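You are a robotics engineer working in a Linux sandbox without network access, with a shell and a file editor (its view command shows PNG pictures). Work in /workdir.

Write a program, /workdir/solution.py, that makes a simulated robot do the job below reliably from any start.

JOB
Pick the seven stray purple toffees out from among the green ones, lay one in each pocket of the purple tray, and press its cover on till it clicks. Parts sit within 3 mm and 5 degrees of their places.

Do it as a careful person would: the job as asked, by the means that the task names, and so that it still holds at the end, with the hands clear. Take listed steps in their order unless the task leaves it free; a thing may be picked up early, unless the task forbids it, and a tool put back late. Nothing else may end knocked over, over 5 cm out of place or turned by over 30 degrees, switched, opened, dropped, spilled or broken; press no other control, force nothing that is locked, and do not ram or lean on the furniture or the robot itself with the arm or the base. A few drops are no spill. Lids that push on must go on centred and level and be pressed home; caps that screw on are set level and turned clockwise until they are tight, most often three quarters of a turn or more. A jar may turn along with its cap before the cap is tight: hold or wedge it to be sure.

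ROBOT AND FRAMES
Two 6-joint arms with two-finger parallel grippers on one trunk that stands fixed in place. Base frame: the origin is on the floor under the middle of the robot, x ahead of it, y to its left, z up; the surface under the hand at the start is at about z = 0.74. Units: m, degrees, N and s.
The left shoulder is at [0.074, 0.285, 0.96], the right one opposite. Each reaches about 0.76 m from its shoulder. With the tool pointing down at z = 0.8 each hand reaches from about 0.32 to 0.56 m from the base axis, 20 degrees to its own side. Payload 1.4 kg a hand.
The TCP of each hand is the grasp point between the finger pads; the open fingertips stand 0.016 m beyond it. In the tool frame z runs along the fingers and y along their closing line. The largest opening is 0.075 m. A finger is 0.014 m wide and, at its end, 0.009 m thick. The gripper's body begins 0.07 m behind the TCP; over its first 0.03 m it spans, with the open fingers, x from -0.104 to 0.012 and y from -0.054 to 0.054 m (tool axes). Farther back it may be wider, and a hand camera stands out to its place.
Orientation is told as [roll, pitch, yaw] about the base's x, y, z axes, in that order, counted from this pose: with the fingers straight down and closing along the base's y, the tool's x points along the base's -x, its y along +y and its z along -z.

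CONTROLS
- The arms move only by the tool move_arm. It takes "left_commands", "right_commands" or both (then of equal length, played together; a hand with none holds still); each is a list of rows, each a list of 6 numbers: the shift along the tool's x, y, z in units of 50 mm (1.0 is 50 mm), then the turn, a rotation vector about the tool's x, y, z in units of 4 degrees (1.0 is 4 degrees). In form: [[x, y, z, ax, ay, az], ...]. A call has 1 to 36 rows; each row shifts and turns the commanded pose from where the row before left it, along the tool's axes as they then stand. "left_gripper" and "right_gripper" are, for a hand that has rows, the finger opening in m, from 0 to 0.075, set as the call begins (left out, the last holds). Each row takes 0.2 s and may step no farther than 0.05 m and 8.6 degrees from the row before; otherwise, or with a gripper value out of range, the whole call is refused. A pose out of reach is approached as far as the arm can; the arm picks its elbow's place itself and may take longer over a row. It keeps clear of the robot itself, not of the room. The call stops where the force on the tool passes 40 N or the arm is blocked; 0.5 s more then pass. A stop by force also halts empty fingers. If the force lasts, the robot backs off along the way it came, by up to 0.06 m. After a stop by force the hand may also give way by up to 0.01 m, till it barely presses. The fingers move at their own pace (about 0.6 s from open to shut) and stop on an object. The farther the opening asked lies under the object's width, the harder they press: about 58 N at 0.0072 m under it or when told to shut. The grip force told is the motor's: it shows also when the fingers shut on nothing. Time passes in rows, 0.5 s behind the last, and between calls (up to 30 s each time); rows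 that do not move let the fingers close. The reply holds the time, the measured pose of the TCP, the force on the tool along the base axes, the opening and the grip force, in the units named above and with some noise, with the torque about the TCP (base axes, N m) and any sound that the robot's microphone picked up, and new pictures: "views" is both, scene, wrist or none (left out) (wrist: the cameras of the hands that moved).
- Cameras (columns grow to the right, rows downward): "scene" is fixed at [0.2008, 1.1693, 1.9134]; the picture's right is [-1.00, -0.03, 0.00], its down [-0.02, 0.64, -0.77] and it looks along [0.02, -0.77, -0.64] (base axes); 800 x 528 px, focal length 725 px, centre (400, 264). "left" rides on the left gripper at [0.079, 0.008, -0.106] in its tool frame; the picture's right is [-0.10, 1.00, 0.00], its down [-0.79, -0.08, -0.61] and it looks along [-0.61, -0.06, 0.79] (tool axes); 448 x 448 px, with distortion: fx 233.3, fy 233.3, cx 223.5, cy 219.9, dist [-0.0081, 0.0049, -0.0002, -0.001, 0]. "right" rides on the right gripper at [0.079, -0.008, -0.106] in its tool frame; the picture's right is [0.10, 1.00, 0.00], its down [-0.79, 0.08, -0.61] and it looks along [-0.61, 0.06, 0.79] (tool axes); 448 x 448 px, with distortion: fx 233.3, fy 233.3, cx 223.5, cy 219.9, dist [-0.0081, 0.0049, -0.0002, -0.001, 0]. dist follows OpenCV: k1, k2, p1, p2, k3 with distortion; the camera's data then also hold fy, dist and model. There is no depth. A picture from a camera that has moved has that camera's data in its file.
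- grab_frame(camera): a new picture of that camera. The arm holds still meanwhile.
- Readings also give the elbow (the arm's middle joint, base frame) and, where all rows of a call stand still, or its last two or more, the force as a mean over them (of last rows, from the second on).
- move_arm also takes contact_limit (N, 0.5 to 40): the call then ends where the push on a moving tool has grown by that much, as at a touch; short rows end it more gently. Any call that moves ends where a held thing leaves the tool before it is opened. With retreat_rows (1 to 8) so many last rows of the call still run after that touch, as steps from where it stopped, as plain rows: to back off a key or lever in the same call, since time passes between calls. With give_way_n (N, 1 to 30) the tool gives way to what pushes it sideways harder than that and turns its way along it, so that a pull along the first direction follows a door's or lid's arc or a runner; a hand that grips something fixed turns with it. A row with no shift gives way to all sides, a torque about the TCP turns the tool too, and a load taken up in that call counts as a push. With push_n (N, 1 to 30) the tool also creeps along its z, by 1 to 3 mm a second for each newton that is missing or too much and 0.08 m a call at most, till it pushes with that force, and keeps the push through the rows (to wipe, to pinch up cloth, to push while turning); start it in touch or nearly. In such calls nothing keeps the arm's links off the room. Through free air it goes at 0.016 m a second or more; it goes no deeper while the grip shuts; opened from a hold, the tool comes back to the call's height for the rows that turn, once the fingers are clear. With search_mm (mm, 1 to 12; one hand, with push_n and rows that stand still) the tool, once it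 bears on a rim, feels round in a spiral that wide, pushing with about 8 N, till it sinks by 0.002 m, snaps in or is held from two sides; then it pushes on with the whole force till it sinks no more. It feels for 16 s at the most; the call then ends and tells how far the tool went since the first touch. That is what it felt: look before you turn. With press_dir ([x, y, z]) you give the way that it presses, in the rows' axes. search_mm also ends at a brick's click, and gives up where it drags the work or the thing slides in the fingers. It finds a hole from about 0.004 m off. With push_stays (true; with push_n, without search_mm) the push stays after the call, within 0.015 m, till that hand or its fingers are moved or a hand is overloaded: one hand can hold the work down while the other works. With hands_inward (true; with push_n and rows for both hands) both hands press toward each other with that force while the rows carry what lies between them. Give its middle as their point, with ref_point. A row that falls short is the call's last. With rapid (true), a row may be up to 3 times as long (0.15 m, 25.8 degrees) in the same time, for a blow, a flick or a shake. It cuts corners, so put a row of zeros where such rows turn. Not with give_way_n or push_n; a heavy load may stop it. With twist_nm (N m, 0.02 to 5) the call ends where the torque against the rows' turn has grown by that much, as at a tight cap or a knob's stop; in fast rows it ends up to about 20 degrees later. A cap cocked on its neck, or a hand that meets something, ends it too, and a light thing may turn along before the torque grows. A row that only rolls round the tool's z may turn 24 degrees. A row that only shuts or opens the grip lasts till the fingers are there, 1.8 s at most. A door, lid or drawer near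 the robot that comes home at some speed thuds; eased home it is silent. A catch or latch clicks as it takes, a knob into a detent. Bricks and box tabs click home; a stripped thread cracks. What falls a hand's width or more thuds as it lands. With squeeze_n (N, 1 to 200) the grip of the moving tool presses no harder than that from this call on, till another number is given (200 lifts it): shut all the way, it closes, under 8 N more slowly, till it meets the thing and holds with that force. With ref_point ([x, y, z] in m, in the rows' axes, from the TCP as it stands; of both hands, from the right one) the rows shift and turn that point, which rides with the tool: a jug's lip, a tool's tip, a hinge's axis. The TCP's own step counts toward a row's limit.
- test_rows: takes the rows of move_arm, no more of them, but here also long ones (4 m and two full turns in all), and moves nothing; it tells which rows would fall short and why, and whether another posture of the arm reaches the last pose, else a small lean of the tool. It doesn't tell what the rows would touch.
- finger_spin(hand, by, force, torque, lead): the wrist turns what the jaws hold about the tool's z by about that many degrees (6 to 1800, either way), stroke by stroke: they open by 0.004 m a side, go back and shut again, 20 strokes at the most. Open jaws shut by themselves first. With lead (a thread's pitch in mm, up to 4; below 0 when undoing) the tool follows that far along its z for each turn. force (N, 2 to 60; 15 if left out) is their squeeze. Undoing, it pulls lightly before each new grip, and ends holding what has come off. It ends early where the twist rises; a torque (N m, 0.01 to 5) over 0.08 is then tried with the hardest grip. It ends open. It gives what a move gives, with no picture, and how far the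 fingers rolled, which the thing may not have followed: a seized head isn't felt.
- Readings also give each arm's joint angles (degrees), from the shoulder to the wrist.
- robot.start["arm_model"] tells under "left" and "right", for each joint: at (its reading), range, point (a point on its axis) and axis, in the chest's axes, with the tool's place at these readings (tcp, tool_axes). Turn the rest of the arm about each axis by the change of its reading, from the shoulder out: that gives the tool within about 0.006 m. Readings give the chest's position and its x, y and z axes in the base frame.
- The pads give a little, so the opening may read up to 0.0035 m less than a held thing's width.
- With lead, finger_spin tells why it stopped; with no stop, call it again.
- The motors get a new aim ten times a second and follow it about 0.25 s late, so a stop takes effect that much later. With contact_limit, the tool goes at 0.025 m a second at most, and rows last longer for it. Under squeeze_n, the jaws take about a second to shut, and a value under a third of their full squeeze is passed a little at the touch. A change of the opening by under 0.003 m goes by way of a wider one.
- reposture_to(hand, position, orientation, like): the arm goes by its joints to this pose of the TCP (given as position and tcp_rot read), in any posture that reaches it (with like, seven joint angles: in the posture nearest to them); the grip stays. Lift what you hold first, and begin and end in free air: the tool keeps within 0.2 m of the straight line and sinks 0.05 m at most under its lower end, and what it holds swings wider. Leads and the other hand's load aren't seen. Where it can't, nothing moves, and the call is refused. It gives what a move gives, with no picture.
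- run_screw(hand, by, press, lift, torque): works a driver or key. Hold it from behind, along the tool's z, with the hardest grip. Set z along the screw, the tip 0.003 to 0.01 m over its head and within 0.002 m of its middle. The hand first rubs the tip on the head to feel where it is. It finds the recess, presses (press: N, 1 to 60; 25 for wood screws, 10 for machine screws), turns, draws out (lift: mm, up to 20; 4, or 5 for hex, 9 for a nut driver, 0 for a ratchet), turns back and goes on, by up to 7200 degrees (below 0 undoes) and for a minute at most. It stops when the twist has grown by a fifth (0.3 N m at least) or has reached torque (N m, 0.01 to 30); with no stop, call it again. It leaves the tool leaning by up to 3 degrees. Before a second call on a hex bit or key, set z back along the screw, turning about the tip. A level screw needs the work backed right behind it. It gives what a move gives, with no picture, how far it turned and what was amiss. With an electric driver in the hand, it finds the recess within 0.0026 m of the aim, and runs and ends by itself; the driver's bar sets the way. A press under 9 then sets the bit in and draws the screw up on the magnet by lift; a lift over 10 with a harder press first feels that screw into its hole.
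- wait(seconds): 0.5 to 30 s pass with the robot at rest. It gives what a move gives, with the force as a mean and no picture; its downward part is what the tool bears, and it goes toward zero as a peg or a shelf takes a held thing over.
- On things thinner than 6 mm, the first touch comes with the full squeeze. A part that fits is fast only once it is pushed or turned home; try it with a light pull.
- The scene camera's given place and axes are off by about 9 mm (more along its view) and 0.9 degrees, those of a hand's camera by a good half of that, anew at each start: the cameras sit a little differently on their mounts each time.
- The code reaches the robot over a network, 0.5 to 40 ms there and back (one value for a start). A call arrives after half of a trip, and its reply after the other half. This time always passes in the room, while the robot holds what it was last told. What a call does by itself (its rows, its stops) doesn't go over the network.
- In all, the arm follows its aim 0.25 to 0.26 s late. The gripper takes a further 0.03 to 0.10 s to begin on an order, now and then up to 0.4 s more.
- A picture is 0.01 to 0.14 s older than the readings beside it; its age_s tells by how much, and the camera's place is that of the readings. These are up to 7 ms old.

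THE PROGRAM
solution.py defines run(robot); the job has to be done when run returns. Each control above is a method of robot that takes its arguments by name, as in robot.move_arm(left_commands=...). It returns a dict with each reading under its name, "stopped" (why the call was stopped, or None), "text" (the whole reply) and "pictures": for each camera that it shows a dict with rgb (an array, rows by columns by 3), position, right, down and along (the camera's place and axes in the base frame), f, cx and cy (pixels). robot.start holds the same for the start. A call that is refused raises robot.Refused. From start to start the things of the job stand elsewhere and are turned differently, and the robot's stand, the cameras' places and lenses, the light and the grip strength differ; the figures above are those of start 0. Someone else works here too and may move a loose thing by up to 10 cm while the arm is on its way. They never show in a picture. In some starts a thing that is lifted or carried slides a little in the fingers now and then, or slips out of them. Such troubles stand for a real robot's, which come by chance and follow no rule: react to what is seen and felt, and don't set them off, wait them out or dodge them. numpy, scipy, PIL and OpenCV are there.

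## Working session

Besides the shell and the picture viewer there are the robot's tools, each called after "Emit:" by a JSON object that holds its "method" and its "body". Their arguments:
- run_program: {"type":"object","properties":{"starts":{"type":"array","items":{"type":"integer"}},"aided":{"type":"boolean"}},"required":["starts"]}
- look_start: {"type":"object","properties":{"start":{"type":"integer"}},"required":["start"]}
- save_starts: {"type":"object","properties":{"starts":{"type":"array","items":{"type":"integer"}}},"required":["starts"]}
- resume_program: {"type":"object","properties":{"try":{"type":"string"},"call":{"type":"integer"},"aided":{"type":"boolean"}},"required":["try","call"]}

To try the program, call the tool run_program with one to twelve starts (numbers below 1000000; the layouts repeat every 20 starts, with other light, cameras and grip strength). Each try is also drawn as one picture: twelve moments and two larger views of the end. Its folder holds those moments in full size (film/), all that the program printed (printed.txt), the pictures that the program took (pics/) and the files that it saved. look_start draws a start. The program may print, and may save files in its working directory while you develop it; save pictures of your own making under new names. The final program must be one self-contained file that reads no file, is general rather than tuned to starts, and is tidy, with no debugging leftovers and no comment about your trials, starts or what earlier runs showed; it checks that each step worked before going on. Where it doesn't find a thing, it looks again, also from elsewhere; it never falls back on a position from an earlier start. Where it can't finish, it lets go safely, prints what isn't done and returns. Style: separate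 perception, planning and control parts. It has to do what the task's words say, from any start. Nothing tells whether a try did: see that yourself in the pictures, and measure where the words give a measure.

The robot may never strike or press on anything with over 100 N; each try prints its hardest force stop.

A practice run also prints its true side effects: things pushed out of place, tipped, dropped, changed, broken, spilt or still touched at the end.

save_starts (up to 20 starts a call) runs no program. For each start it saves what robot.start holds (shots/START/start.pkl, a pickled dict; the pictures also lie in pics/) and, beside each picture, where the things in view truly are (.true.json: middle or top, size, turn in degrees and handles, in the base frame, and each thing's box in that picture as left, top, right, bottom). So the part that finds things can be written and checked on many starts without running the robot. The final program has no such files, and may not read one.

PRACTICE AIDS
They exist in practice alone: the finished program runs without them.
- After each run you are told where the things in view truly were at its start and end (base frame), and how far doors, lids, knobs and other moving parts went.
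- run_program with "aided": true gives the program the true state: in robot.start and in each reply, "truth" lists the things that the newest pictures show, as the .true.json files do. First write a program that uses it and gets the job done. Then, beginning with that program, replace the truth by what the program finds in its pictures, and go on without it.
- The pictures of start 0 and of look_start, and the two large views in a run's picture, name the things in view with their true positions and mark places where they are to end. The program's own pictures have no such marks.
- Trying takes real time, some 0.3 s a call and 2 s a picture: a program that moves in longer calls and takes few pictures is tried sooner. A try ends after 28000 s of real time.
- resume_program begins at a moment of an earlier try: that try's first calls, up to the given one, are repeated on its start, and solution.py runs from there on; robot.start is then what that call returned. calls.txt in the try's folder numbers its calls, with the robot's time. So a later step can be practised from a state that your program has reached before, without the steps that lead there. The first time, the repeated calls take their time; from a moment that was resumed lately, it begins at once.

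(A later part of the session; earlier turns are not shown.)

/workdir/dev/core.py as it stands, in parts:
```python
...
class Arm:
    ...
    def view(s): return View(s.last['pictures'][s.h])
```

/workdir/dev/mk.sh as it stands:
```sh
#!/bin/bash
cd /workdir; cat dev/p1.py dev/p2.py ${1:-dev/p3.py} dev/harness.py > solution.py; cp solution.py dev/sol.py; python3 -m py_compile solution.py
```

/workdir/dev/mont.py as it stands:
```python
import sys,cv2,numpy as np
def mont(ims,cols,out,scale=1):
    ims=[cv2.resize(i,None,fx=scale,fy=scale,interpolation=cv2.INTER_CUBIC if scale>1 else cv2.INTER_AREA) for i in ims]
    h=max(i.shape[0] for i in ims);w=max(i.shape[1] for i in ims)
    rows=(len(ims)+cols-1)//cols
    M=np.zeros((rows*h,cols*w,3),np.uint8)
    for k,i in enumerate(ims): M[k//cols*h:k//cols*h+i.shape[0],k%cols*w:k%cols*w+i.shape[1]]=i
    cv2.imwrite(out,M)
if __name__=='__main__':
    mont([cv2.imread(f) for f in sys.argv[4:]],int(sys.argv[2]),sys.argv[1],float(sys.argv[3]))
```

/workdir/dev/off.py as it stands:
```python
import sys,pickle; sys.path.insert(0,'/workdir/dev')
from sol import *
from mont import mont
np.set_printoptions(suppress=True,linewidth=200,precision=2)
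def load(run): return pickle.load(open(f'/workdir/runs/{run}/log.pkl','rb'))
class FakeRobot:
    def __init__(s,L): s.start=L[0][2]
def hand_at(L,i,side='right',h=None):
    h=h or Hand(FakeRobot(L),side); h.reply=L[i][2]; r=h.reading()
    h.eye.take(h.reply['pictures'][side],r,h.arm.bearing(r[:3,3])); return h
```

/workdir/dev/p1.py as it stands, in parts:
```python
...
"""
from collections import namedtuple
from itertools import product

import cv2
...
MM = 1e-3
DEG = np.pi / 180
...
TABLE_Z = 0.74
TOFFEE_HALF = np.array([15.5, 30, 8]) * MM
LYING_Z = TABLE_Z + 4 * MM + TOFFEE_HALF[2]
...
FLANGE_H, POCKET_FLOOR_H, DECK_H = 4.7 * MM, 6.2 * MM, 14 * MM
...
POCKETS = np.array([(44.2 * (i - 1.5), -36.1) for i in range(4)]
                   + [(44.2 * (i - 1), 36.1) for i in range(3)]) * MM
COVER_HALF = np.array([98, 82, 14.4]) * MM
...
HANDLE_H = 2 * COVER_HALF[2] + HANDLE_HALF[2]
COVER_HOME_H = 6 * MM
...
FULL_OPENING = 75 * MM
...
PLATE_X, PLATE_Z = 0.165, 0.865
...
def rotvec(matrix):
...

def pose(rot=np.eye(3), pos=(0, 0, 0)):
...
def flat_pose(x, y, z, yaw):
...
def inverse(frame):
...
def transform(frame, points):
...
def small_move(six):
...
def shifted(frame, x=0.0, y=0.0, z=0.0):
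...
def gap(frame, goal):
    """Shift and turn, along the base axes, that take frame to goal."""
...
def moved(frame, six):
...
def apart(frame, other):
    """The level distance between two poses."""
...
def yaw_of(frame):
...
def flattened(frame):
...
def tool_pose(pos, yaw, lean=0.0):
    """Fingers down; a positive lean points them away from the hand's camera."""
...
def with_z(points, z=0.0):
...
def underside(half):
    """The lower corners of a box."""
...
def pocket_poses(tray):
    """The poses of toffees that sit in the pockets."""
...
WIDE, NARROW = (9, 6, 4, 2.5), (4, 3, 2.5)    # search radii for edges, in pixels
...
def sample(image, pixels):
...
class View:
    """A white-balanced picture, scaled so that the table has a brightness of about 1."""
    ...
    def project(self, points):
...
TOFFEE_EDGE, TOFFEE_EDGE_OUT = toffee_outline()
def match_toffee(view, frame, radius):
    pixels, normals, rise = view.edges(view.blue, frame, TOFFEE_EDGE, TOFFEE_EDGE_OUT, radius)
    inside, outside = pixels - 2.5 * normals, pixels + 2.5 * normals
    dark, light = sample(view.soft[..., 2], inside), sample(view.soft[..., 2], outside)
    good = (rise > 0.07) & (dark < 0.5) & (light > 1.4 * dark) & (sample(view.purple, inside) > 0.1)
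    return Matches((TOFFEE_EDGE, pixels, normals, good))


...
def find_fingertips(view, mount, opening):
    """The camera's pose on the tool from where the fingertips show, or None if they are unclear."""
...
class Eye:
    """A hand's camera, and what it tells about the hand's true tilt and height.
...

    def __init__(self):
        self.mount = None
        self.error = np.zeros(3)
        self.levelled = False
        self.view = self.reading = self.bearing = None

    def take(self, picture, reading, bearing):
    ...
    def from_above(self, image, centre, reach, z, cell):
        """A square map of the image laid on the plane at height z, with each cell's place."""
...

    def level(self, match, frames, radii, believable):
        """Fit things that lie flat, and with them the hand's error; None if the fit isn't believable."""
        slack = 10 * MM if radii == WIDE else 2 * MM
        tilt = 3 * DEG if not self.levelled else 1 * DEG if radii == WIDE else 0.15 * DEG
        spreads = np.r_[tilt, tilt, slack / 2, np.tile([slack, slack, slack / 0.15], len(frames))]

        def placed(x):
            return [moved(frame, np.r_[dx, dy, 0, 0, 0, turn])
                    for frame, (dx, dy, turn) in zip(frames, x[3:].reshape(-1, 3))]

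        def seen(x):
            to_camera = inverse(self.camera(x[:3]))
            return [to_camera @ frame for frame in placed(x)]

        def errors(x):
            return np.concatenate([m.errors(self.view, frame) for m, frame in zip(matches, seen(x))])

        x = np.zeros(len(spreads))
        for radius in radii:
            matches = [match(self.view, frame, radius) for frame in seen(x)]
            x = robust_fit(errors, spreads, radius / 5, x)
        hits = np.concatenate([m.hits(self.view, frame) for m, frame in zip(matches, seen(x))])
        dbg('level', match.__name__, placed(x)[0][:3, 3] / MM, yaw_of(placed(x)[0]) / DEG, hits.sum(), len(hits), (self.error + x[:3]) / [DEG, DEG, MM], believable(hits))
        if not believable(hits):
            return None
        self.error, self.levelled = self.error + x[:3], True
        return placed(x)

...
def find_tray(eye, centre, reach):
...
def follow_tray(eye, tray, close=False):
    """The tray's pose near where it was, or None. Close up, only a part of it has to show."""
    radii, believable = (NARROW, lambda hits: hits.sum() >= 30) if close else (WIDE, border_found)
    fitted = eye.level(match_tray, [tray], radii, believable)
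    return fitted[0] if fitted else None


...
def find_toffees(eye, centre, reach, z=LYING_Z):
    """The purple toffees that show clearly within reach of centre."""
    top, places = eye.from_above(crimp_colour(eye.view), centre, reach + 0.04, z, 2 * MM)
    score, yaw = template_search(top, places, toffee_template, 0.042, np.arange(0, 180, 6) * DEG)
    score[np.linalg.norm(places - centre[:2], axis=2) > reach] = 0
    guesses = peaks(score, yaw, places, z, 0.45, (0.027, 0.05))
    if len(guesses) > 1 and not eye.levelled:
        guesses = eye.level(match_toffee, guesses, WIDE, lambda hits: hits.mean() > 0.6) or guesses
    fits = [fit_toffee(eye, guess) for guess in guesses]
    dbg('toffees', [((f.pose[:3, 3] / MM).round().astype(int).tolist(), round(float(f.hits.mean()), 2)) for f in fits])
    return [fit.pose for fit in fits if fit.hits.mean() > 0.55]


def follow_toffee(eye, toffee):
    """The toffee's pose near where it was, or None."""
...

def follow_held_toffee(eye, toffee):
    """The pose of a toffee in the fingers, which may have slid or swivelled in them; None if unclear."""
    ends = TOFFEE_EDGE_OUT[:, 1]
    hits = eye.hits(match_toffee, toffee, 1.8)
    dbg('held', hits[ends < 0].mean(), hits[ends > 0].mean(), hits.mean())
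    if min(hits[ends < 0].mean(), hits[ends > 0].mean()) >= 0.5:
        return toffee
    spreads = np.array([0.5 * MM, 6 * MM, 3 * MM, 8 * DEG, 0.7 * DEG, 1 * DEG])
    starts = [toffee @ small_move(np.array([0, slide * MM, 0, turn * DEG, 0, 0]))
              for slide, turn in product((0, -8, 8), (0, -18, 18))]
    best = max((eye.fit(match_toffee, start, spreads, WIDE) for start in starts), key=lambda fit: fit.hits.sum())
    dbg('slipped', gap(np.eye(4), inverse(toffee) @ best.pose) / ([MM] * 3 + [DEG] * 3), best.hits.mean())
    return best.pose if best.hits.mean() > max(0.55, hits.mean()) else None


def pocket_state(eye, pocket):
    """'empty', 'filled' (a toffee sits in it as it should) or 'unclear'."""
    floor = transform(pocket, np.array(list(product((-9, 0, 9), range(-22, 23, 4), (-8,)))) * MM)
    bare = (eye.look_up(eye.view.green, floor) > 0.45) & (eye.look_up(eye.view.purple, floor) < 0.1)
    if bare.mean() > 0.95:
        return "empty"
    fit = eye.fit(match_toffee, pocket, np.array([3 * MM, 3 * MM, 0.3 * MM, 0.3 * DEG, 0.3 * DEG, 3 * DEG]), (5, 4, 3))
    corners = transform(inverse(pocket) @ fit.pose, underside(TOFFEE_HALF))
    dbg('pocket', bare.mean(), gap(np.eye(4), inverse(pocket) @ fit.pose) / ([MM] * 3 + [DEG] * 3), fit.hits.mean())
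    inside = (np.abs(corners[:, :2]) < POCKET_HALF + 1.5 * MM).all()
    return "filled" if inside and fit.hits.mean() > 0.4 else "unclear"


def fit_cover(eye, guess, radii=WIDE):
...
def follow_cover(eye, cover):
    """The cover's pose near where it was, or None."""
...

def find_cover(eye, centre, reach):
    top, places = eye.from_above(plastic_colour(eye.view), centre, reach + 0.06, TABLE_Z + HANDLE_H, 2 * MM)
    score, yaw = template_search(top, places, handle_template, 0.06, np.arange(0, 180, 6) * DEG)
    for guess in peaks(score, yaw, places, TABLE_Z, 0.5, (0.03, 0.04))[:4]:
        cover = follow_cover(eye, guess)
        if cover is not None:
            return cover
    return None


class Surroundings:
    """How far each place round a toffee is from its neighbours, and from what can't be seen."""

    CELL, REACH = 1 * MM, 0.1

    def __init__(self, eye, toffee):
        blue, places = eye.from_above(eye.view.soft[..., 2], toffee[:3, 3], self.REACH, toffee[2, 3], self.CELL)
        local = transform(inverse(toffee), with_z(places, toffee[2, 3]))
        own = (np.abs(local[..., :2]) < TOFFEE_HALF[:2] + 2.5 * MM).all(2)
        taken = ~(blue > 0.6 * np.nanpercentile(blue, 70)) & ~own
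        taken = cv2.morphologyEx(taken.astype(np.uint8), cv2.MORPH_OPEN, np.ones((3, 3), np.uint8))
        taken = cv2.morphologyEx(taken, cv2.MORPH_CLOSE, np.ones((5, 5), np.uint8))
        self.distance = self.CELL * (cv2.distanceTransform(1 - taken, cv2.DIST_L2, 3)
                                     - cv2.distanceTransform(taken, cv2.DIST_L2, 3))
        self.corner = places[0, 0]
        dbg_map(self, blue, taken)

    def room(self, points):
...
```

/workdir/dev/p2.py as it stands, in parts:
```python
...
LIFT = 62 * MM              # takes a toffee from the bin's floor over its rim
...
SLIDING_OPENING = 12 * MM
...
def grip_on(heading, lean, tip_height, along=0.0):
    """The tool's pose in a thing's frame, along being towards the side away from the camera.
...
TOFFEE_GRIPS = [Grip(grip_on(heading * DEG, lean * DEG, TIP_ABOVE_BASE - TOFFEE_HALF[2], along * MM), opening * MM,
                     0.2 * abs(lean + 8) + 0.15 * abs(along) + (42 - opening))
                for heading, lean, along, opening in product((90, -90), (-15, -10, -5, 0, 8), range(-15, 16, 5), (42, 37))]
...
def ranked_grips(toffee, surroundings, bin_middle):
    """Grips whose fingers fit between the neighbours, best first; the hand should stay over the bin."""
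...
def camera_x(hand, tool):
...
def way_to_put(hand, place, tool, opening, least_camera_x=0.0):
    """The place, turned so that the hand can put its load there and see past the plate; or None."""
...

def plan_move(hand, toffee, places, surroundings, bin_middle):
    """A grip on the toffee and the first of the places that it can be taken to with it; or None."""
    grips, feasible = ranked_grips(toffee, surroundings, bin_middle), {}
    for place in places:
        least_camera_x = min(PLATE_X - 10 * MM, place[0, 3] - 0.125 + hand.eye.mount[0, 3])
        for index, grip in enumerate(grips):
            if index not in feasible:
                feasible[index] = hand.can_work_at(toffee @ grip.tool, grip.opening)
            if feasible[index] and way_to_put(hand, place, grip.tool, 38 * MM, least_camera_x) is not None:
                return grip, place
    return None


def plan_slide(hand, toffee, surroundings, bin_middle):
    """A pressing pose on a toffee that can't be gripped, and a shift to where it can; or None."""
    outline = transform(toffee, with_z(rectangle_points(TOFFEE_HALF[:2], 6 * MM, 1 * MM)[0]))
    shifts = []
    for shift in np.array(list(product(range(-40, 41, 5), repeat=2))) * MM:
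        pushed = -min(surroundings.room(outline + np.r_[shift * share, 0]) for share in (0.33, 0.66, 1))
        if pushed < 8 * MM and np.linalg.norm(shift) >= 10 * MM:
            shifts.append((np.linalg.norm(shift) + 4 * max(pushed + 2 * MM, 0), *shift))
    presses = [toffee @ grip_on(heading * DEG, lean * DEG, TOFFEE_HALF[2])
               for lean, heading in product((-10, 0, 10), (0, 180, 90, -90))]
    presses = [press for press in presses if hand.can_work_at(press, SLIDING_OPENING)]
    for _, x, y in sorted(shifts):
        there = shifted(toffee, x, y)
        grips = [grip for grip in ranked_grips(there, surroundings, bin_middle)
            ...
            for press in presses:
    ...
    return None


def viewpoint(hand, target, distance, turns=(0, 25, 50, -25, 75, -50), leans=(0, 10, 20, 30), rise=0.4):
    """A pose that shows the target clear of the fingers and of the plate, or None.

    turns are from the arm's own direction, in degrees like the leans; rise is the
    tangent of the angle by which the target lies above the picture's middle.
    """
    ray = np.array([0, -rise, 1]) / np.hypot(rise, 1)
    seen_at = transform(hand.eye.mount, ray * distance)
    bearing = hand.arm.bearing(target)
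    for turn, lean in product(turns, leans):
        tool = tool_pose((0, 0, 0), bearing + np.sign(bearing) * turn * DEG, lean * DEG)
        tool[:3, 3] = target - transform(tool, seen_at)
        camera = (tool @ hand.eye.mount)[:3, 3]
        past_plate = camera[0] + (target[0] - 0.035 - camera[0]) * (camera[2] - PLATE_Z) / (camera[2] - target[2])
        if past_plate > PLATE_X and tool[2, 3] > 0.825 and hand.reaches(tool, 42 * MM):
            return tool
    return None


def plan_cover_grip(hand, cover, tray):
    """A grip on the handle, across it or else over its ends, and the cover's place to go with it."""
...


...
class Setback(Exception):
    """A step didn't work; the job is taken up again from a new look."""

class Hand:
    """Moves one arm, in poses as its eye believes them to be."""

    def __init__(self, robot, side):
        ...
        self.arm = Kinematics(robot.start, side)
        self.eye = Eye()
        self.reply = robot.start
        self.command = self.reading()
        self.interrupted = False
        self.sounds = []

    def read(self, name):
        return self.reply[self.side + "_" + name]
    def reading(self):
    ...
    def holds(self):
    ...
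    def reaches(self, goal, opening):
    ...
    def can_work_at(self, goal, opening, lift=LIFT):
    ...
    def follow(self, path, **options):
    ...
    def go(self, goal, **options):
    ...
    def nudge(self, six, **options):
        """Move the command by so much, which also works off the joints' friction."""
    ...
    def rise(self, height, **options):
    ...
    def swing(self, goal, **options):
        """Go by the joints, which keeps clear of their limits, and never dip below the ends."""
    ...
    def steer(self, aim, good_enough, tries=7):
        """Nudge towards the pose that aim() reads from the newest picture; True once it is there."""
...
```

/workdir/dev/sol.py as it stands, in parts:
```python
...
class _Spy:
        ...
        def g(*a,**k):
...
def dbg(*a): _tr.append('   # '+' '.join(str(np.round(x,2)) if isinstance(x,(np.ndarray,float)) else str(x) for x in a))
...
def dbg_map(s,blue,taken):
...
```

```bash
cd /workdir/dev && python3 - <<'EOF'
s=open('p1.py').read()
def rep(a,b,n=1):
    global s
    assert s.count(a)>=1,a
    s=s.replace(a,b) if n==0 else s.replace(a,b,n)
def between(a,b,new):
    global s
    i=s.index(a);j=s.index(b,i) if b else len(s)
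    s=s[:i]+new+s[j:]
rep("from collections import namedtuple\n","from collections import namedtuple\nfrom dataclasses import dataclass\n")
rep("""    good = (rise > 0.07) & (dark < 0.5) & (light > 1.4 * dark) & (sample(view.purple, inside) > 0.1)
""","""    crimp = sample(view.purple, inside) > np.where(sample(view.soft[..., 1], inside) < 0.15, -0.02, 0.1)
    good = (rise > 0.07) & (dark < 0.5) & (light > 1.4 * dark) & crimp
""")
rep("""        self.levelled = False
        self.view = self.reading = self.bearing = None
""","""        self.view = self.reading = self.bearing = self.levelled_at = None
""")
between("    def level(self, match","        def placed(x):",'''    def doubt(self):
        """Grows from 0 to 1 with the way that the hand has come since its error was learnt."""
        if self.levelled_at is None:
            return 3.0
        way = gap(self.levelled_at, self.reading)
        return min(1.0, np.linalg.norm(way[:3]) / 0.06 + np.linalg.norm(way[3:]) / (20 * DEG))

    def level(self, match, frames, believable, doubt):
        """Fit things that lie flat, and with them the hand's error; None if the fit isn't believable."""
        tilt, slack = (0.15 + doubt) * DEG, (2 + 8 * min(doubt, 1)) * MM
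        spreads = np.r_[tilt, tilt, slack / 2, np.tile([slack, slack, slack / 0.15], len(frames))]

''')
rep("""        for radius in radii:
            matches = [match(self.view, frame, radius) for frame in seen(x)]""","""        for radius in WIDE if doubt > 0.4 else NARROW:
            matches = [match(self.view, frame, radius) for frame in seen(x)]""")
rep("self.error, self.levelled = self.error + x[:3], True","self.error, self.levelled_at = self.error + x[:3], self.reading")
between("    radii, believable = (NARROW","    return fitted[0]",'''    if close:
        fitted = eye.level(match_tray, [tray], lambda hits: hits.sum() >= 30, eye.doubt())
    else:
        fitted = eye.level(match_tray, [tray], border_found, max(eye.doubt(), 1))
''')
rep("""    if len(guesses) > 1 and not eye.levelled:
        guesses = eye.level(match_toffee, guesses, WIDE, lambda hits: hits.mean() > 0.6) or guesses""",
"""    if guesses and eye.levelled_at is None:
        guesses = eye.level(match_toffee, guesses, lambda hits: hits.mean() > 0.55, eye.doubt()) or guesses""")
between("def follow_held_toffee","def pocket_state",'''def toffee_top():
    x, y = np.meshgrid(np.arange(-11, 12.0), np.arange(-17, 18.0))
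    return np.dstack([x, y, 8 * np.sqrt((1 - (x / 18) ** 2) * (1 - (y / 23) ** 2))]) * MM


TOFFEE_TOP = toffee_top()


def wrapper_print(eye, toffee):
    """The print on a toffee's top, freed of the lighting, as a unit vector."""
    pixels = eye.view.project(transform(inverse(eye.camera()) @ toffee, TOFFEE_TOP)).astype(np.float32)
    shade = np.log(cv2.remap(eye.view.soft, pixels, None, cv2.INTER_LINEAR) + 0.03)
    hue = shade - shade.mean(2, keepdims=True)
    parts = hue - hue.mean((0, 1)), shade - cv2.GaussianBlur(shade, (0, 0), 3)
    return np.concatenate([part.ravel() / (np.linalg.norm(part) + 1e-6) for part in parts]) / np.sqrt(2)


def follow_held_toffee(eye, toffee, first_print):
    """The pose of a toffee in the fingers, which may have slid or swivelled in them; None if it is lost."""
    def slid(along, up, swivel):
        return toffee @ small_move(np.array([0, along * MM, up * MM, swivel * DEG, 0, 0]))

    def likeness(slide):
        return wrapper_print(eye, slid(*slide)) @ first_print

    as_before = likeness((0, 0, 0))
    dbg('held', as_before, likeness((-1, 0, 0)), likeness((1, 0, 0)))
    if as_before > max(0.7, likeness((-1, 0, 0)), likeness((1, 0, 0))):
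        return toffee
    best = np.array(max(product(np.arange(-21, 22, 1.5), (0, -6, -12), range(-45, 46, 15)), key=likeness))
    for share in (1, 1, 0.5, 0.5, 0.25):
        steps = np.array(list(product((0, -1, 1), (0, -1, 1), (0, -5, 5)))) * share
        best = max(best + steps * (1, 1.5, 1), key=likeness)
    dbg('slipped', best, likeness(best))
    if likeness(best) < max(0.6, as_before + 0.03):
        return toffee if as_before > 0.6 else None
    fit = eye.fit(match_toffee, slid(*best), np.array([0.3 * MM, 2 * MM, 2 * MM, 5 * DEG, 0.3 * DEG, 0.3 * DEG]), NARROW)
    both_ends = min(fit.hits[TOFFEE_EDGE_OUT[:, 1] == end].mean() for end in (-1, 1)) >= 0.6
    dbg('refit', gap(np.eye(4), inverse(toffee) @ fit.pose) / ([MM] * 3 + [DEG] * 3), fit.hits.mean(), both_ends)
    return fit.pose if both_ends else slid(*best)


''')
between("def find_cover(","def find_cover(",'''def follow_held_cover(eye, cover):
    """The pose of the cover in the fingers, which may have slid or swivelled in them; None if it is lost."""
    hits = eye.hits(match_cover, cover, 1.2).mean()
    starts = [cover @ pose(pos=(0, 0, HANDLE_H)) @ small_move(np.array([0, 0, -drop * MM, swivel * DEG, 0, 0]))
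              @ pose(pos=(0, 0, -HANDLE_H)) for drop, swivel in product((0, 6), (0, -6, 6))]
    best = max((fit_cover(eye, start) for start in starts[:1 if hits > 0.6 else None]), key=lambda fit: fit.hits.sum())
    dbg('cover held', hits, gap(np.eye(4), inverse(cover) @ best.pose) / ([MM] * 3 + [DEG] * 3), best.hits.mean())
    if best.hits.mean() < hits + 0.12:
        return cover if hits > 0.3 else None
    return best.pose if best.hits.mean() > 0.4 else None


''')
between("class Surroundings:",None,'''def green_toffees(eye, centre, reach):
    """A map of the green wrappers round a place."""
    greens, places = eye.from_above(np.clip(-eye.view.purple - 0.1, 0, 0.3), centre, reach, centre[2], 2 * MM)
    return cv2.GaussianBlur(np.nan_to_num(greens), (0, 0), 1), places


class Surroundings:
    """How far each place round a toffee is from its neighbours, and from what can't be seen."""

    CELL, REACH = 1 * MM, 0.1

    def __init__(self, eye, toffee):
        blue, places = eye.from_above(eye.view.soft[..., 2], toffee[:3, 3], self.REACH, toffee[2, 3], self.CELL)
        local = transform(inverse(toffee), with_z(places, toffee[2, 3]))
        own = (np.abs(local[..., :2]) < TOFFEE_HALF[:2] + 2.5 * MM).all(2)
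        taken = ~(blue > 0.6 * np.nanpercentile(blue, 70)) & ~own
        taken = cv2.morphologyEx(taken.astype(np.uint8), cv2.MORPH_OPEN, np.ones((3, 3), np.uint8))
        taken = cv2.morphologyEx(taken, cv2.MORPH_CLOSE, np.ones((5, 5), np.uint8))
        self.distance = self.CELL * (cv2.distanceTransform(1 - taken, cv2.DIST_L2, 3)
                                     - cv2.distanceTransform(taken, cv2.DIST_L2, 3))
        self.corner = places[0, 0]
        self.toffee = toffee
        self.greens = green_toffees(eye, toffee[:3, 3], self.REACH)[0]
        dbg_map(self, blue, taken)

    def room(self, points):
        """The least distance from the points to a neighbour; negative inside one."""
        return np.nan_to_num(sample(self.distance, (points[..., :2] - self.corner) / self.CELL), nan=-0.02).min()

    def recognise(self, eye, z):
        """Where another eye sees the toffee's place, by the green toffees round it; None if it doesn't."""
        greens, places = green_toffees(eye, np.r_[self.toffee[:2, 3], z], self.REACH + 0.03)
        middle, size = len(self.greens) // 2, self.greens.shape
        turns = np.arange(-12, 12.1, 1.5)
        scores = np.array([cv2.matchTemplate(greens, cv2.warpAffine(
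            self.greens, cv2.getRotationMatrix2D((middle, middle), -turn, 1), size), cv2.TM_CCOEFF_NORMED) for turn in turns])
        turn, row, column = np.unravel_index(scores.argmax(), scores.shape)
        dbg('recognise', scores.max(), turns[turn], (places[row + middle, column + middle] - self.toffee[:2, 3]) / MM)
        if scores.max() < 0.4:
            return None
        return flat_pose(*places[row + middle, column + middle], z, yaw_of(self.toffee) + turns[turn] * DEG)
''')
open('p1.py','w').write(s)

s=open('p2.py').read()
between("def plan_move(","def plan_slide(",'''def plan_move(hand, toffee, places, surroundings, bin_middle):
    """A grip on the toffee and the number of the first place that it can be taken to with it; or None."""
    grips, feasible = ranked_grips(toffee, surroundings, bin_middle), {}
    for in_sight, (number, place) in product((True, False), enumerate(places)):
        least_camera_x = in_sight * min(PLATE_X - 10 * MM, place[0, 3] - 0.125 + hand.eye.mount[0, 3])
        for index, grip in enumerate(grips):
            if index not in feasible:
                feasible[index] = hand.can_work_at(toffee @ grip.tool, grip.opening)
            if feasible[index] and way_to_put(hand, place, grip.tool, 38 * MM, least_camera_x) is not None:
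                return grip, number
    return None


def can_grip(hand, toffee):
    """Whether the hand could grip the toffee if it lay alone."""
    return any(hand.can_work_at(toffee @ grip.tool, grip.opening) for grip in TOFFEE_GRIPS[7::14])


def presses_on(hand, toffee):
    """The poses in which the hand can set its fingertips on the toffee's back."""
    presses = [toffee @ grip_on(heading * DEG, lean * DEG, TOFFEE_HALF[2])
               for lean, heading in product((-10, 0, 10), (0, 180, 90, -90))]
    return [press for press in presses if hand.can_work_at(press, SLIDING_OPENING)]


''')
between("    presses = [toffee @ grip_on(heading * DEG, lean * DEG, TOFFEE_HALF[2])\n               for lean, heading in product((-10, 0, 10), (0, 180, 90, -90))]\n    presses = [press","    for _, x, y in sorted","    presses = presses_on(hand, toffee)\n")
between("def viewpoint(","def plan_cover_grip",'''def viewpoint(hand, target, distance, turns=(0, 25, 50, -25, 75, -50), leans=(0, 10, 20, 30), rise=0.4):
    """A pose that shows the target clear of the fingers and of the plate, or None.

    turns are from the arm's own direction, in degrees like the leans; rise is the
    tangent of the angle by which the target lies above the picture's middle.
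    """
    ray = np.array([0, -rise, 1]) / np.hypot(rise, 1)
    bearing = hand.arm.bearing(target)
    for turn, lean, farther in product(turns, leans, (0, 0.015, 0.03)):
        tool = tool_pose((0, 0, 0), bearing + np.sign(bearing) * turn * DEG, lean * DEG)
        tool[:3, 3] = target - transform(tool @ hand.eye.mount, ray * (distance + farther))
        camera = (tool @ hand.eye.mount)[:3, 3]
        past_plate = camera[0] + (target[0] - 0.035 - camera[0]) * (camera[2] - PLATE_Z) / (camera[2] - target[2])
        if past_plate > PLATE_X and tool[2, 3] > target[2] + 0.074 and hand.reaches(tool, 42 * MM):
            return tool
    return None


''')
rep('''class Hand:
''','''@dataclass
class Load:
    """What a hand carries."""

    tool: np.ndarray        # the tool's pose in the thing's frame
    taken_at: np.ndarray    # the tool's pose when it gripped
    follow: callable        # finds the thing's pose in the newest picture from a guess


class Hand:
''')
rep('''        self.interrupted = False
        self.sounds = []
''','''        self.interrupted = False
        self.sounds = []
        self.load = None
''')
rep('''        self.eye = Eye()
''','''        self.eye = Eye(inverse(self.reading()) @ View(robot.start["pictures"][side]).pose)
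''')
rep('''        self.eye = Eye(inverse(self.reading()) @ View(robot.start["pictures"][side]).pose)
        self.reply = robot.start
        self.command = self.reading()
''','''        self.reply = robot.start
        self.command = self.reading()
        self.eye = Eye(inverse(self.reading()) @ View(robot.start["pictures"][side]).pose)
''')
open('p2.py','w').write(s)
s=open('p1.py').read()
rep('''    def __init__(self):
        self.mount = None
''','''    def __init__(self, mount):
        self.mount, self.calibrated = mount, False
''')
open('p1.py','w').write(s)
EOF
cat > p3.py <<'EOF'


def within(x, y, z, turn):
    """A test for steer: the tool is no farther off than this along and about its own axes."""
    return lambda off: (np.abs(off[:3, 3]) < (x, y, z)).all() and np.linalg.norm(rotvec(off[:3, :3])) < turn


def need(found, what):
    if found is None or found is False:
        raise Setback(what)
    return found


class Job:
    """The steps of the job, each checked before the next."""

    LEFT_ENTRY = tool_pose((0.32, 0.15, 0.95), -30 * DEG, 10 * DEG)
    PARKED = {"left": tool_pose((0.28, 0.40, 0.98), 0), "right": tool_pose((0.32, -0.38, 0.95), 0)}
    TRAY_LOOKOUTS = [(0.28, -0.33), (0.31, -0.52), (0.3, -0.15), (0.45, -0.35), (0.33, 0.0), (0.45, -0.55)]
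    TOFFEE_LOOKOUTS = [(0.31, -0.02), (0.36, 0.1), (0.36, -0.22), (0.25, 0.1), (0.45, 0.02), (0.25, -0.15),
                       (0.48, -0.22), (0.42, -0.4), (0.3, -0.45), (0.4, -0.56)]
    COVER_LOOKOUTS = [(0.52, -0.3), (0.5, -0.5), (0.4, -0.3), (0.5, -0.12), (0.3, -0.35), (0.35, -0.55), (0.35, 0.0)]

    def __init__(self, robot):
        self.left, self.right = Hand(robot, "left"), Hand(robot, "right")
        self.active = self.left
        self.tray = None
        self.states = ["unclear"] * len(POCKETS)
        self.loose = []         # purple toffees that are not in a pocket
        self.clearings = []     # the surroundings of the places that the right hand took toffees from
        self.bin_middle = None

    # The hands

    def work_with(self, hand):
        """Get the other hand out of the way and this one ready."""
        if hand is not self.active:
            if self.active is self.left and self.left.pose()[2, 3] < 0.93:
                self.left.swing(self.LEFT_ENTRY, look=False)
            self.active.swing(self.PARKED[self.active.side], look=False)
            self.active = hand
            if hand is self.left:
                hand.swing(self.LEFT_ENTRY, look=False)
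        if not hand.eye.calibrated:
            self.calibrate(hand)
        return hand

    def calibrate(self, hand):
        """Find the fingertips against the bare table until two pictures agree."""
        inwards = 1 if hand is self.right else -1
        mounts = []
        for y, yaw, lean in ((0.2, 0, 20), (0.25, 10, 25), (0.15, 20, 20), (0.3, -15, 15), (0.1, 25, 25), (0.2, 35, 30),
                             (0.35, 0, 10), (0.3, -30, 20)):
            hand.swing(tool_pose((0.44, -inwards * y, 0.94), inwards * yaw * DEG, lean * DEG), opening=FULL_OPENING)
            mount = find_fingertips(hand.eye.view, hand.eye.mount, hand.read("width"))
            dbg('mount', None if mount is None else mount[:3, 3] / MM)
            if mount is None:
                continue
            for earlier in mounts:
                if np.linalg.norm(gap(earlier, mount)[:3]) < 1.2 * MM:
                    hand.eye.mount, hand.eye.calibrated = moved(earlier, gap(earlier, mount) / 2), True
                    return
            mounts.append(mount)
        raise Setback(f"the {hand.side} fingertips don't show clearly")

    def check_hold(self, hand):
        """Make sure that the load is still there, and note how it sits in the fingers now."""
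        need(hand.holds(), "the load slipped out")
        if camera_x(hand, hand.pose()) > PLATE_X - 5 * MM:
            thing = need(hand.load.follow(hand.pose() @ inverse(hand.load.tool)), "the load has shifted")
            hand.load.tool = inverse(thing) @ hand.pose()

    def release(self, hand):
        hand.grip(hand.read("width") + 6.5 * MM, look=False)
        hand.load = None
        hand.rise(LIFT, look=False)

    def set_down(self, hand, tool):
        """Lower the load from above this pose of the tool until it lies, and let go."""
        hand.go(shifted(tool, z=20 * MM), look=False)
        hand.nudge(gap(hand.pose(), shifted(tool, z=-3 * MM)), step=0.008, look=False)
        self.release(hand)

    def recover(self, setback):
        """Put back what is held, and get the hand up out of the way."""
        print("Trying again:", setback)
        hand = self.active
        if hand.holds() and hand.load is not None:
            hand.rise(max(hand.load.taken_at[2, 3] + LIFT - hand.pose()[2, 3], 0), look=False)
            hand.swing(shifted(hand.load.taken_at, z=LIFT), look=False)
            self.set_down(hand, hand.load.taken_at)
        elif hand.holds():
            self.release(hand)
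        hand.load = None
        if hand.pose()[2, 3] < 0.82:
            hand.rise(0.835 - hand.pose()[2, 3], look=False)

    # Looking

    def look_at(self, hand, target, distance, **options):
        """Take a picture of the target; False if there is no pose for it."""
        tool = viewpoint(self.work_with(hand), np.asarray(target), distance, **options)
        if tool is not None:
            hand.swing(tool, opening=None if hand.load else 4 * MM)
        return tool is not None

    def locate_tray(self):
        last_seen = [] if self.tray is None else [self.tray[:2, 3]]
        for x, y in last_seen + self.TRAY_LOOKOUTS:
            if self.look_at(self.right, (x, y, TABLE_Z), 0.3, leans=(-15, -5, 5, 15, 25)):
                tray = find_tray(self.right.eye, (x, y), 0.2)
                if tray is not None:
                    self.tray = tray
                    return
        raise Setback("the tray is not to be seen")

    def inspect_tray(self):
        """Look into every pocket, from elsewhere too if one is unclear."""
        if self.tray is None:
            self.locate_tray()
        self.states = ["unclear"] * len(POCKETS)
        for distance, leans in ((0.235, (-20, -15, -10, -5, 0, 10)), (0.27, (-10, 0, 10, 20)), (0.25, (10, 20, 0))):
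            need(self.look_at(self.right, shifted(self.tray, x=0.01)[:3, 3], distance, leans=leans, rise=0.46),
                 "the tray is out of reach")
            tray = follow_tray(self.right.eye, self.tray)
            if tray is None:
                self.locate_tray()
                continue
            self.tray = tray
            self.states = [pocket_state(self.right.eye, pocket) if state == "unclear" else state
                           for pocket, state in zip(pocket_poses(tray), self.states)]
            dbg(self.states)
            if "unclear" not in self.states:
                return
        self.note_toffees(find_toffees(self.right.eye, self.tray[:3, 3], 0.15, TABLE_Z + DECK_H + 4 * MM))

    def pockets(self, state):
        """The numbers of the pockets in that state, those nearest the plate first since they are hardest to see."""
        poses = pocket_poses(self.tray)
        return sorted((i for i, now in enumerate(self.states) if now == state), key=lambda i: poses[i][0, 3])

    def note_toffees(self, found):
        for toffee in found:
            if all(apart(toffee, pocket_poses(self.tray)[i]) > 12 * MM for i in self.pockets("filled")):
                self.loose = [other for other in self.loose if apart(other, toffee) > 25 * MM] + [toffee]

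    def survey(self):
        """Look round until as many loose toffees are known as there are pockets to fill."""
        for x, y in self.TOFFEE_LOOKOUTS:
            if self.look_at(self.right, (x, y, LYING_Z), 0.28, rise=0.33):
                self.note_toffees(find_toffees(self.right.eye, np.array([x, y]), 0.22))
            if len(self.loose) >= len(POCKETS) - self.states.count("filled"):
                break
        need(bool(self.loose), "no more purple toffees are to be seen")
        if self.bin_middle is None:
            self.bin_middle = np.mean([toffee[:2, 3] for toffee in self.loose], axis=0)

    def examine(self, hand, toffee):
        """A close look at a toffee and the room round it."""
        need(self.look_at(hand, toffee[:3, 3], 0.2, rise=0.36), "a toffee is out of reach")
        found = find_toffees(hand.eye, toffee[:3, 3], 35 * MM, toffee[2, 3])
        need(bool(found), "a toffee is gone")
        return Surroundings(hand.eye, flattened(min(found, key=lambda other: apart(other, toffee))))

    # Toffees

    def pick(self, hand, toffee, grip):
        """Take the toffee and lift it."""
        def above(height):
            def aim():
                nonlocal toffee
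                toffee = flattened(need(follow_toffee(hand.eye, toffee), "a toffee is gone"))
                return shifted(toffee @ grip.tool, z=height)
            return aim

        hand.swing(shifted(toffee @ grip.tool, z=LIFT), opening=grip.opening)
        hand.go(above(22 * MM)())
        slack = (grip.opening - 2 * TOFFEE_HALF[0]) / 4
        need(hand.steer(above(17 * MM), within(3 * MM, min(slack, 1.5 * MM), 4 * MM, 2.5 * DEG)), "the hand won't settle")
        hand.nudge(gap(hand.pose(), toffee @ grip.tool), step=0.008)
        if not hand.steer(above(0), within(4 * MM, 2 * slack, 1.5 * MM, 4 * DEG), tries=2):
            need(gap(toffee @ grip.tool, hand.pose())[2] < 4 * MM, "the fingers met something")
        hand.grip(0, rest=6, squeeze_n=20)
        need(hand.holds() and abs(hand.read("width") - 2 * TOFFEE_HALF[0]) < 3.5 * MM, "the grip missed")
        toffee = need(follow_toffee(hand.eye, toffee), "the grip missed")
        first_print = wrapper_print(hand.eye, toffee)
        hand.load = Load(inverse(toffee) @ hand.pose(), hand.pose(),
                         lambda guess: follow_held_toffee(hand.eye, guess, first_print))
        dbg('grip', hand.load.tool[:3, 3] / MM, 'planned', grip.tool[:3, 3] / MM)
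        hand.rise(LIFT + 4 * MM)
        self.check_hold(hand)

    def aim_at_tray(self, place, height, close=True):
        """The right hand's pose that has its load this high above a place on the tray, by the newest picture."""
        self.check_hold(self.right)
        self.tray = need(follow_tray(self.right.eye, self.tray, close), "the tray has moved")
        return shifted(self.tray @ place @ self.right.load.tool, z=height)

    def misfit(self, place, points):
        """How far these points of the right hand's load are from where they belong on the tray."""
        return transform(inverse(self.tray @ place) @ self.right.pose() @ inverse(self.right.load.tool), points) - points

    def deliver(self, step):
        """Do a step that takes the load to the tray; while the load is still held, look for the tray and try again."""
        for _ in range(2):
            try:
                return step()
            except Setback as setback:
                need(self.right.holds(), str(setback))
                print("Trying again:", setback)
                self.right.rise(max(0.835 - self.right.pose()[2, 3], 0), look=False)
                self.locate_tray()
        return step()

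    def put_in_pocket(self, number):
        hand = self.right
        pocket = need(way_to_put(hand, pocket_poses(self.tray)[number], hand.load.tool, 38 * MM), "the pocket is out of reach")
        place, corners, depth = inverse(self.tray) @ pocket, underside(TOFFEE_HALF), DECK_H - POCKET_FLOOR_H

        def lined_up(_):
            off = self.misfit(place, corners)
            return np.abs(off[:, :2]).max() < 1.1 * MM and np.abs(off[:, 2] - depth - 3 * MM).max() < 3 * MM

        stage = shifted(pocket @ hand.load.tool, z=depth + 55 * MM)
        hand.swing(shifted(stage, x=max(PLATE_X + 25 * MM - camera_x(hand, stage), 0)))
        hand.go(self.aim_at_tray(place, depth + 16 * MM, close=False))
        hand.nudge(gap(hand.pose(), self.aim_at_tray(place, depth + 3 * MM)), step=0.008)
        for _ in range(3):
            hand.steer(lambda: self.aim_at_tray(place, depth + 3 * MM), lined_up)
            hand.nudge(gap(hand.pose(), shifted(self.tray @ place @ hand.load.tool, z=1.3 * MM)), step=0.004)
            for again in (True, False):
                error = gap(hand.pose(), self.aim_at_tray(place, 1.3 * MM))
                dbg('sunk', self.misfit(place, corners).ravel() / MM)
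                if self.misfit(place, corners)[:, 2].max() < depth - 2.8 * MM:
                    return self.release(hand)
                if again:
                    hand.nudge(error * (0.5, 0.5, 0.7, 0, 0, 0), step=0.004)
            hand.rise(7 * MM)
        raise Setback("a toffee won't go into its pocket")

    def fill_pocket(self, toffee):
        """Take the toffee to an empty pocket with the right hand; False if it can't."""
        hand, numbers = self.right, self.pockets("empty") + self.pockets("unclear")
        places = [pocket_poses(self.tray)[number] for number in numbers]
        if not can_grip(hand, toffee):
            return False
        seen = self.examine(hand, toffee)
        plan = plan_move(hand, seen.toffee, places, seen, self.bin_middle)
        if plan is None:
            return False
        self.pick(hand, seen.toffee, plan[0])
        if np.linalg.norm(seen.toffee[:2, 3] - self.bin_middle) < 0.17 and apart(seen.toffee, self.tray) > 0.15:
            self.clearings = [other for other in self.clearings if apart(other.toffee, seen.toffee) > 0.03] + [seen]
        self.deliver(lambda: self.put_in_pocket(numbers[plan[1]]))
        self.inspect_tray()
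        return True

    def bring_nearer(self, toffee):
        """Have the left hand lay the toffee where the right hand took one; False if it can't."""
        hand = self.left
        free = [clearing for clearing in self.clearings
                if all(apart(clearing.toffee, other) > 0.04 for other in self.loose + [toffee])]
        free.sort(key=lambda clearing: np.linalg.norm(clearing.toffee[:2, 3] - self.bin_middle))
        if not free or not can_grip(hand, toffee):
            return False
        seen = self.examine(hand, toffee)
        plan = plan_move(hand, seen.toffee, [clearing.toffee for clearing in free], seen, self.bin_middle)
        if plan is None:
            return False
        grip, clearing = plan[0], free[plan[1]]
        self.pick(hand, seen.toffee, grip)
        z = (hand.load.taken_at @ inverse(hand.load.tool))[2, 3]
        place = shifted(clearing.toffee, z=z - clearing.toffee[2, 3])
        way = need(way_to_put(hand, place, grip.tool, 38 * MM), "the clear place is out of reach")
        hand.swing(shifted(way @ grip.tool, z=LIFT + 4 * MM))
        self.check_hold(hand)
        found = clearing.recognise(hand.eye, z)
        if found is None:
            self.clearings.remove(clearing)
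            raise Setback("the clear place looks different")
        self.set_down(hand, found @ inverse(place) @ way @ hand.load.tool)
        self.loose.append(clearing.toffee)
        return True

    def slide_free(self, hand, toffee):
        """Draw the toffee to where it can be gripped, with the fingertips on its back; False if the hand can't."""
        if not presses_on(hand, toffee):
            return False
        seen = self.examine(hand, toffee)
        plan = plan_slide(hand, seen.toffee, seen, self.bin_middle)
        if plan is None:
            return False
        press, shift = plan
        hand.swing(shifted(press, z=LIFT), opening=SLIDING_OPENING)
        found = flattened(need(follow_toffee(hand.eye, seen.toffee), "a toffee is gone"))
        press = found @ inverse(seen.toffee) @ press
        hand.go(shifted(press, z=12 * MM), look=False)
        hand.nudge(gap(hand.pose(), shifted(press, z=-6 * MM)), step=0.005, look=False)
        hand.nudge(np.r_[np.multiply(shift, 1 + 3 * MM / np.linalg.norm(shift)), 0, 0, 0, 0], step=0.004, look=False)
        hand.rise(LIFT, look=False)
        self.loose.append(shifted(toffee, *shift))
        return True

    def fill_tray(self):
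        setbacks, stale = 0, True
        for _ in range(60):
            try:
                if stale:
                    self.loose = []
                    self.inspect_tray()
                if self.states.count("filled") == len(POCKETS):
                    return True
                if stale or not self.loose:
                    self.survey()
                stale = False
                self.loose.sort(key=lambda toffee: self.right.arm.distance(toffee[:3, 3]))
                toffee = self.loose.pop(0)
                dbg('NEXT', toffee[:3, 3] / MM, yaw_of(toffee) / DEG)
                need(self.fill_pocket(toffee) or self.bring_nearer(toffee) or self.slide_free(self.right, toffee)
                     or self.slide_free(self.left, toffee), "there is no way to grip a toffee")
            except Setback as setback:
                self.recover(setback)
                setbacks, stale = setbacks + 1, True
                if setbacks > 8:
                    break
        return False

    # The cover

    def locate_cover(self):
        for x, y in self.COVER_LOOKOUTS:
            if self.look_at(self.right, (x, y, TABLE_Z + HANDLE_H), 0.24, rise=0.33):
                cover = find_cover(self.right.eye, (x, y), 0.2)
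                if cover is not None:
                    return cover
        raise Setback("the cover is not to be seen")

    def take_cover(self, cover):
        """Grip the handle and lift."""
        hand = self.right
        grip = need(plan_cover_grip(hand, cover, self.tray), "the cover is out of reach")

        def above(height):
            def aim():
                nonlocal cover
                cover = need(follow_cover(hand.eye, cover), "the cover has moved")
                return shifted(cover @ grip.tool, z=height)
            return aim

        hand.swing(shifted(cover @ grip.tool, z=40 * MM), opening=grip.opening)
        need(hand.steer(above(28 * MM), within(3 * MM, 2.5 * MM, 5 * MM, 2.5 * DEG)), "the hand won't settle")
        hand.nudge(gap(hand.pose(), cover @ grip.tool), step=0.01)
        hand.steer(above(0), within(2 * MM, 2 * MM, 2 * MM, 1.5 * DEG), tries=4)
        hand.grip(0, rest=6, squeeze_n=45)
        need(hand.holds(), "the grip missed the handle")
        cover = need(follow_cover(hand.eye, cover), "the grip missed the handle")
        hand.load = Load(inverse(cover) @ hand.pose(), hand.pose(), lambda guess: follow_held_cover(hand.eye, guess))
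        hand.rise(45 * MM)
        self.check_hold(hand)

    def press_cover_on(self):
        hand = self.right
        home = need(way_to_put(hand, shifted(self.tray, z=COVER_HOME_H), hand.load.tool, 30 * MM), "the tray is out of reach")
        place, rim = inverse(self.tray) @ home, underside(COVER_HALF * (1, 1, 0))

        def lined_up(_):
            off = self.misfit(place, rim)
            return np.abs(off[:, :2]).max() < 1.2 * MM and np.abs(off[:, 2] - 14 * MM).max() < 3.5 * MM

        hand.swing(shifted(home @ hand.load.tool, z=55 * MM))
        hand.go(self.aim_at_tray(place, 26 * MM, close=False))
        hand.nudge(gap(hand.pose(), self.aim_at_tray(place, 14 * MM)), step=0.008)
        hand.steer(lambda: self.aim_at_tray(place, 14 * MM), lined_up)
        hand.sounds.clear()
        hand.nudge(gap(hand.pose(), shifted(self.tray @ place @ hand.load.tool, z=2 * MM)), step=0.004)
        for _ in range(8):
            self.aim_at_tray(place, 0)
            dbg('off', self.misfit(place, rim).ravel() / MM)
            clicked = any("snap" in sound or "click" in sound for sound in hand.sounds)
            hand.nudge((0, 0, -4 * MM, 0, 0, 0))
            if clicked:
                break
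        hand.rise(-1 * MM, look=False)
        need(clicked, "the cover didn't click")
        self.release(hand)

    def close_tray(self):
        for _ in range(5):
            try:
                self.take_cover(self.locate_cover())
                self.deliver(self.press_cover_on)
                self.look_at(self.right, self.tray[:3, 3], 0.27, leans=(-10, 0, 10))
                return True
            except Setback as setback:
                self.recover(setback)
        return False

    def run(self):
        if not self.fill_tray():
            print("Not done:", len(POCKETS) - self.states.count("filled"), "pockets lack a toffee, and the cover is off.")
        elif not self.close_tray():
            print("Not done: the cover is not pressed on.")
        else:
            print("Done.")


def run(robot):
    Job(robot).run()
EOF
cd .. && dev/mk.sh && cd dev && python3 -c "
from off import *
L=load('011_start3');h=Hand(FakeRobot(L),'right');print(h.eye.mount, [ (np.round(g.tool[:3,3]/MM,1),g.opening,g.cost) for g in TOFFEE_GRIPS[7::14]][:3])
import pickle
print([list(pickle.load(open(f'/workdir/shots/{s}/start.pkl','rb'))['pictures']) for s in (0,1,2)])"
```

```text
[[ 0.1  -0.79 -0.61  0.08]
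 [ 1.    0.08  0.06 -0.01]
 [-0.   -0.61  0.79 -0.11]
 [ 0.    0.    0.    1.  ]] [(array([ 0. ,  2.6, 14.8]), 0.037, 6.4), (array([ 0. ,  1.7, 14.5]), 0.037, 5.4), (array([ 0. ,  0.9, 14. ]), 0.037, 5.6)]
[['scene', 'right', 'left'], ['scene', 'right', 'left'], ['scene', 'right', 'left']]
```

```bash
cd /workdir && sed -i 's/for grip in TOFFEE_GRIPS\[7::14\])/for grip in TOFFEE_GRIPS)/' dev/p2.py && dev/mk.sh && ls runs/011_start3 | head -20
```

```text
calls.txt
film
film.png
log.pkl
map01.png
pics
printed.txt
solution.py
trace.txt
```

Emit:
{"method": "run_program", "body": {"starts": [3]}}

```text
start 3: the program ran to its end; ended at 304 s after 153 calls; force stops 4, the hardest at 40 N; side effects: none; picture: runs/013_start3/film.png
truly, at the start (base frame, m): tasting tray middle [0.241, -0.348, 0.747], turned -88.0 degrees; purple toffee middle [0.252, 0.051, 0.752], turned 175.0 degrees; purple toffee middle [0.255, -0.096, 0.752], turned 171.0 degrees; purple toffee middle [0.344, 0.096, 0.752], turned -8.0 degrees; purple toffee middle [0.334, -0.004, 0.752], turned 137.0 degrees; purple toffee middle [0.346, -0.141, 0.752], turned -80.0 degrees; purple toffee middle [0.413, 0.055, 0.752], turned 12.0 degrees; purple toffee middle [0.435, -0.057, 0.752], turned -174.0 degrees; tray cover middle [0.511, -0.36, 0.765], turned 128.0 degrees; green toffee middle [0.273, -0.049, 0.752], turned -103.0 degrees; green toffee middle [0.256, 0.0, 0.752], turned 80.0 degrees; green toffee middle [0.346, -0.088, 0.752], turned -84.0 degrees; green toffee middle [0.356, -0.052, 0.752], turned 96.0 degrees; low sweet bin middle [0.344, -0.024, 0.765], turned -87.0 degrees; green toffee middle [0.267, -0.159, 0.752], turned 102.0 degrees; green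 toffee middle [0.327, 0.048, 0.752], turned -93.0 degrees
truly, at the end (base frame, m): tasting tray middle [0.241, -0.348, 0.747], turned -88.0 degrees; purple toffee middle [0.206, -0.327, 0.754], turned 92.0 degrees; purple toffee middle [0.205, -0.416, 0.754], turned 91.0 degrees; purple toffee middle [0.346, 0.099, 0.752], turned -7.0 degrees; purple toffee middle [0.279, -0.391, 0.754], turned 91.0 degrees; purple toffee middle [0.206, -0.371, 0.754], turned -89.0 degrees; purple toffee middle [0.416, 0.059, 0.752], turned 13.0 degrees; purple toffee middle [0.457, -0.052, 0.752], turned -176.0 degrees; tray cover middle [0.511, -0.36, 0.765], turned 128.0 degrees; green toffee middle [0.44, -0.11, 0.752], turned 102.0 degrees; green toffee middle [0.415, 0.006, 0.752], turned -73.0 degrees; green toffee middle [0.36, -0.048, 0.752], turned 97.0 degrees; green toffee middle [0.438, -0.15, 0.752], turned -90.0 degrees; low sweet bin middle [0.348, -0.021, 0.765], turned -86.0 degrees; green toffee middle [0.35, -0.085, 0.752], turned -83.0 degrees; green toffee middle [0.33, 0.051, 0.752], turned -92.0 degrees
Trying again: the tray has moved
Trying again: the grip missed
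Trying again: the hand won't settle
Trying again: the hand won't settle
Trying again: the hand won't settle
Trying again: the hand won't settle
Trying again: the hand won't settle
Trying again: the hand won't settle
Trying again: the hand won't settle
Trying again: the hand won't settle
Not done: 3 pockets lack a toffee, and the cover is off.
```

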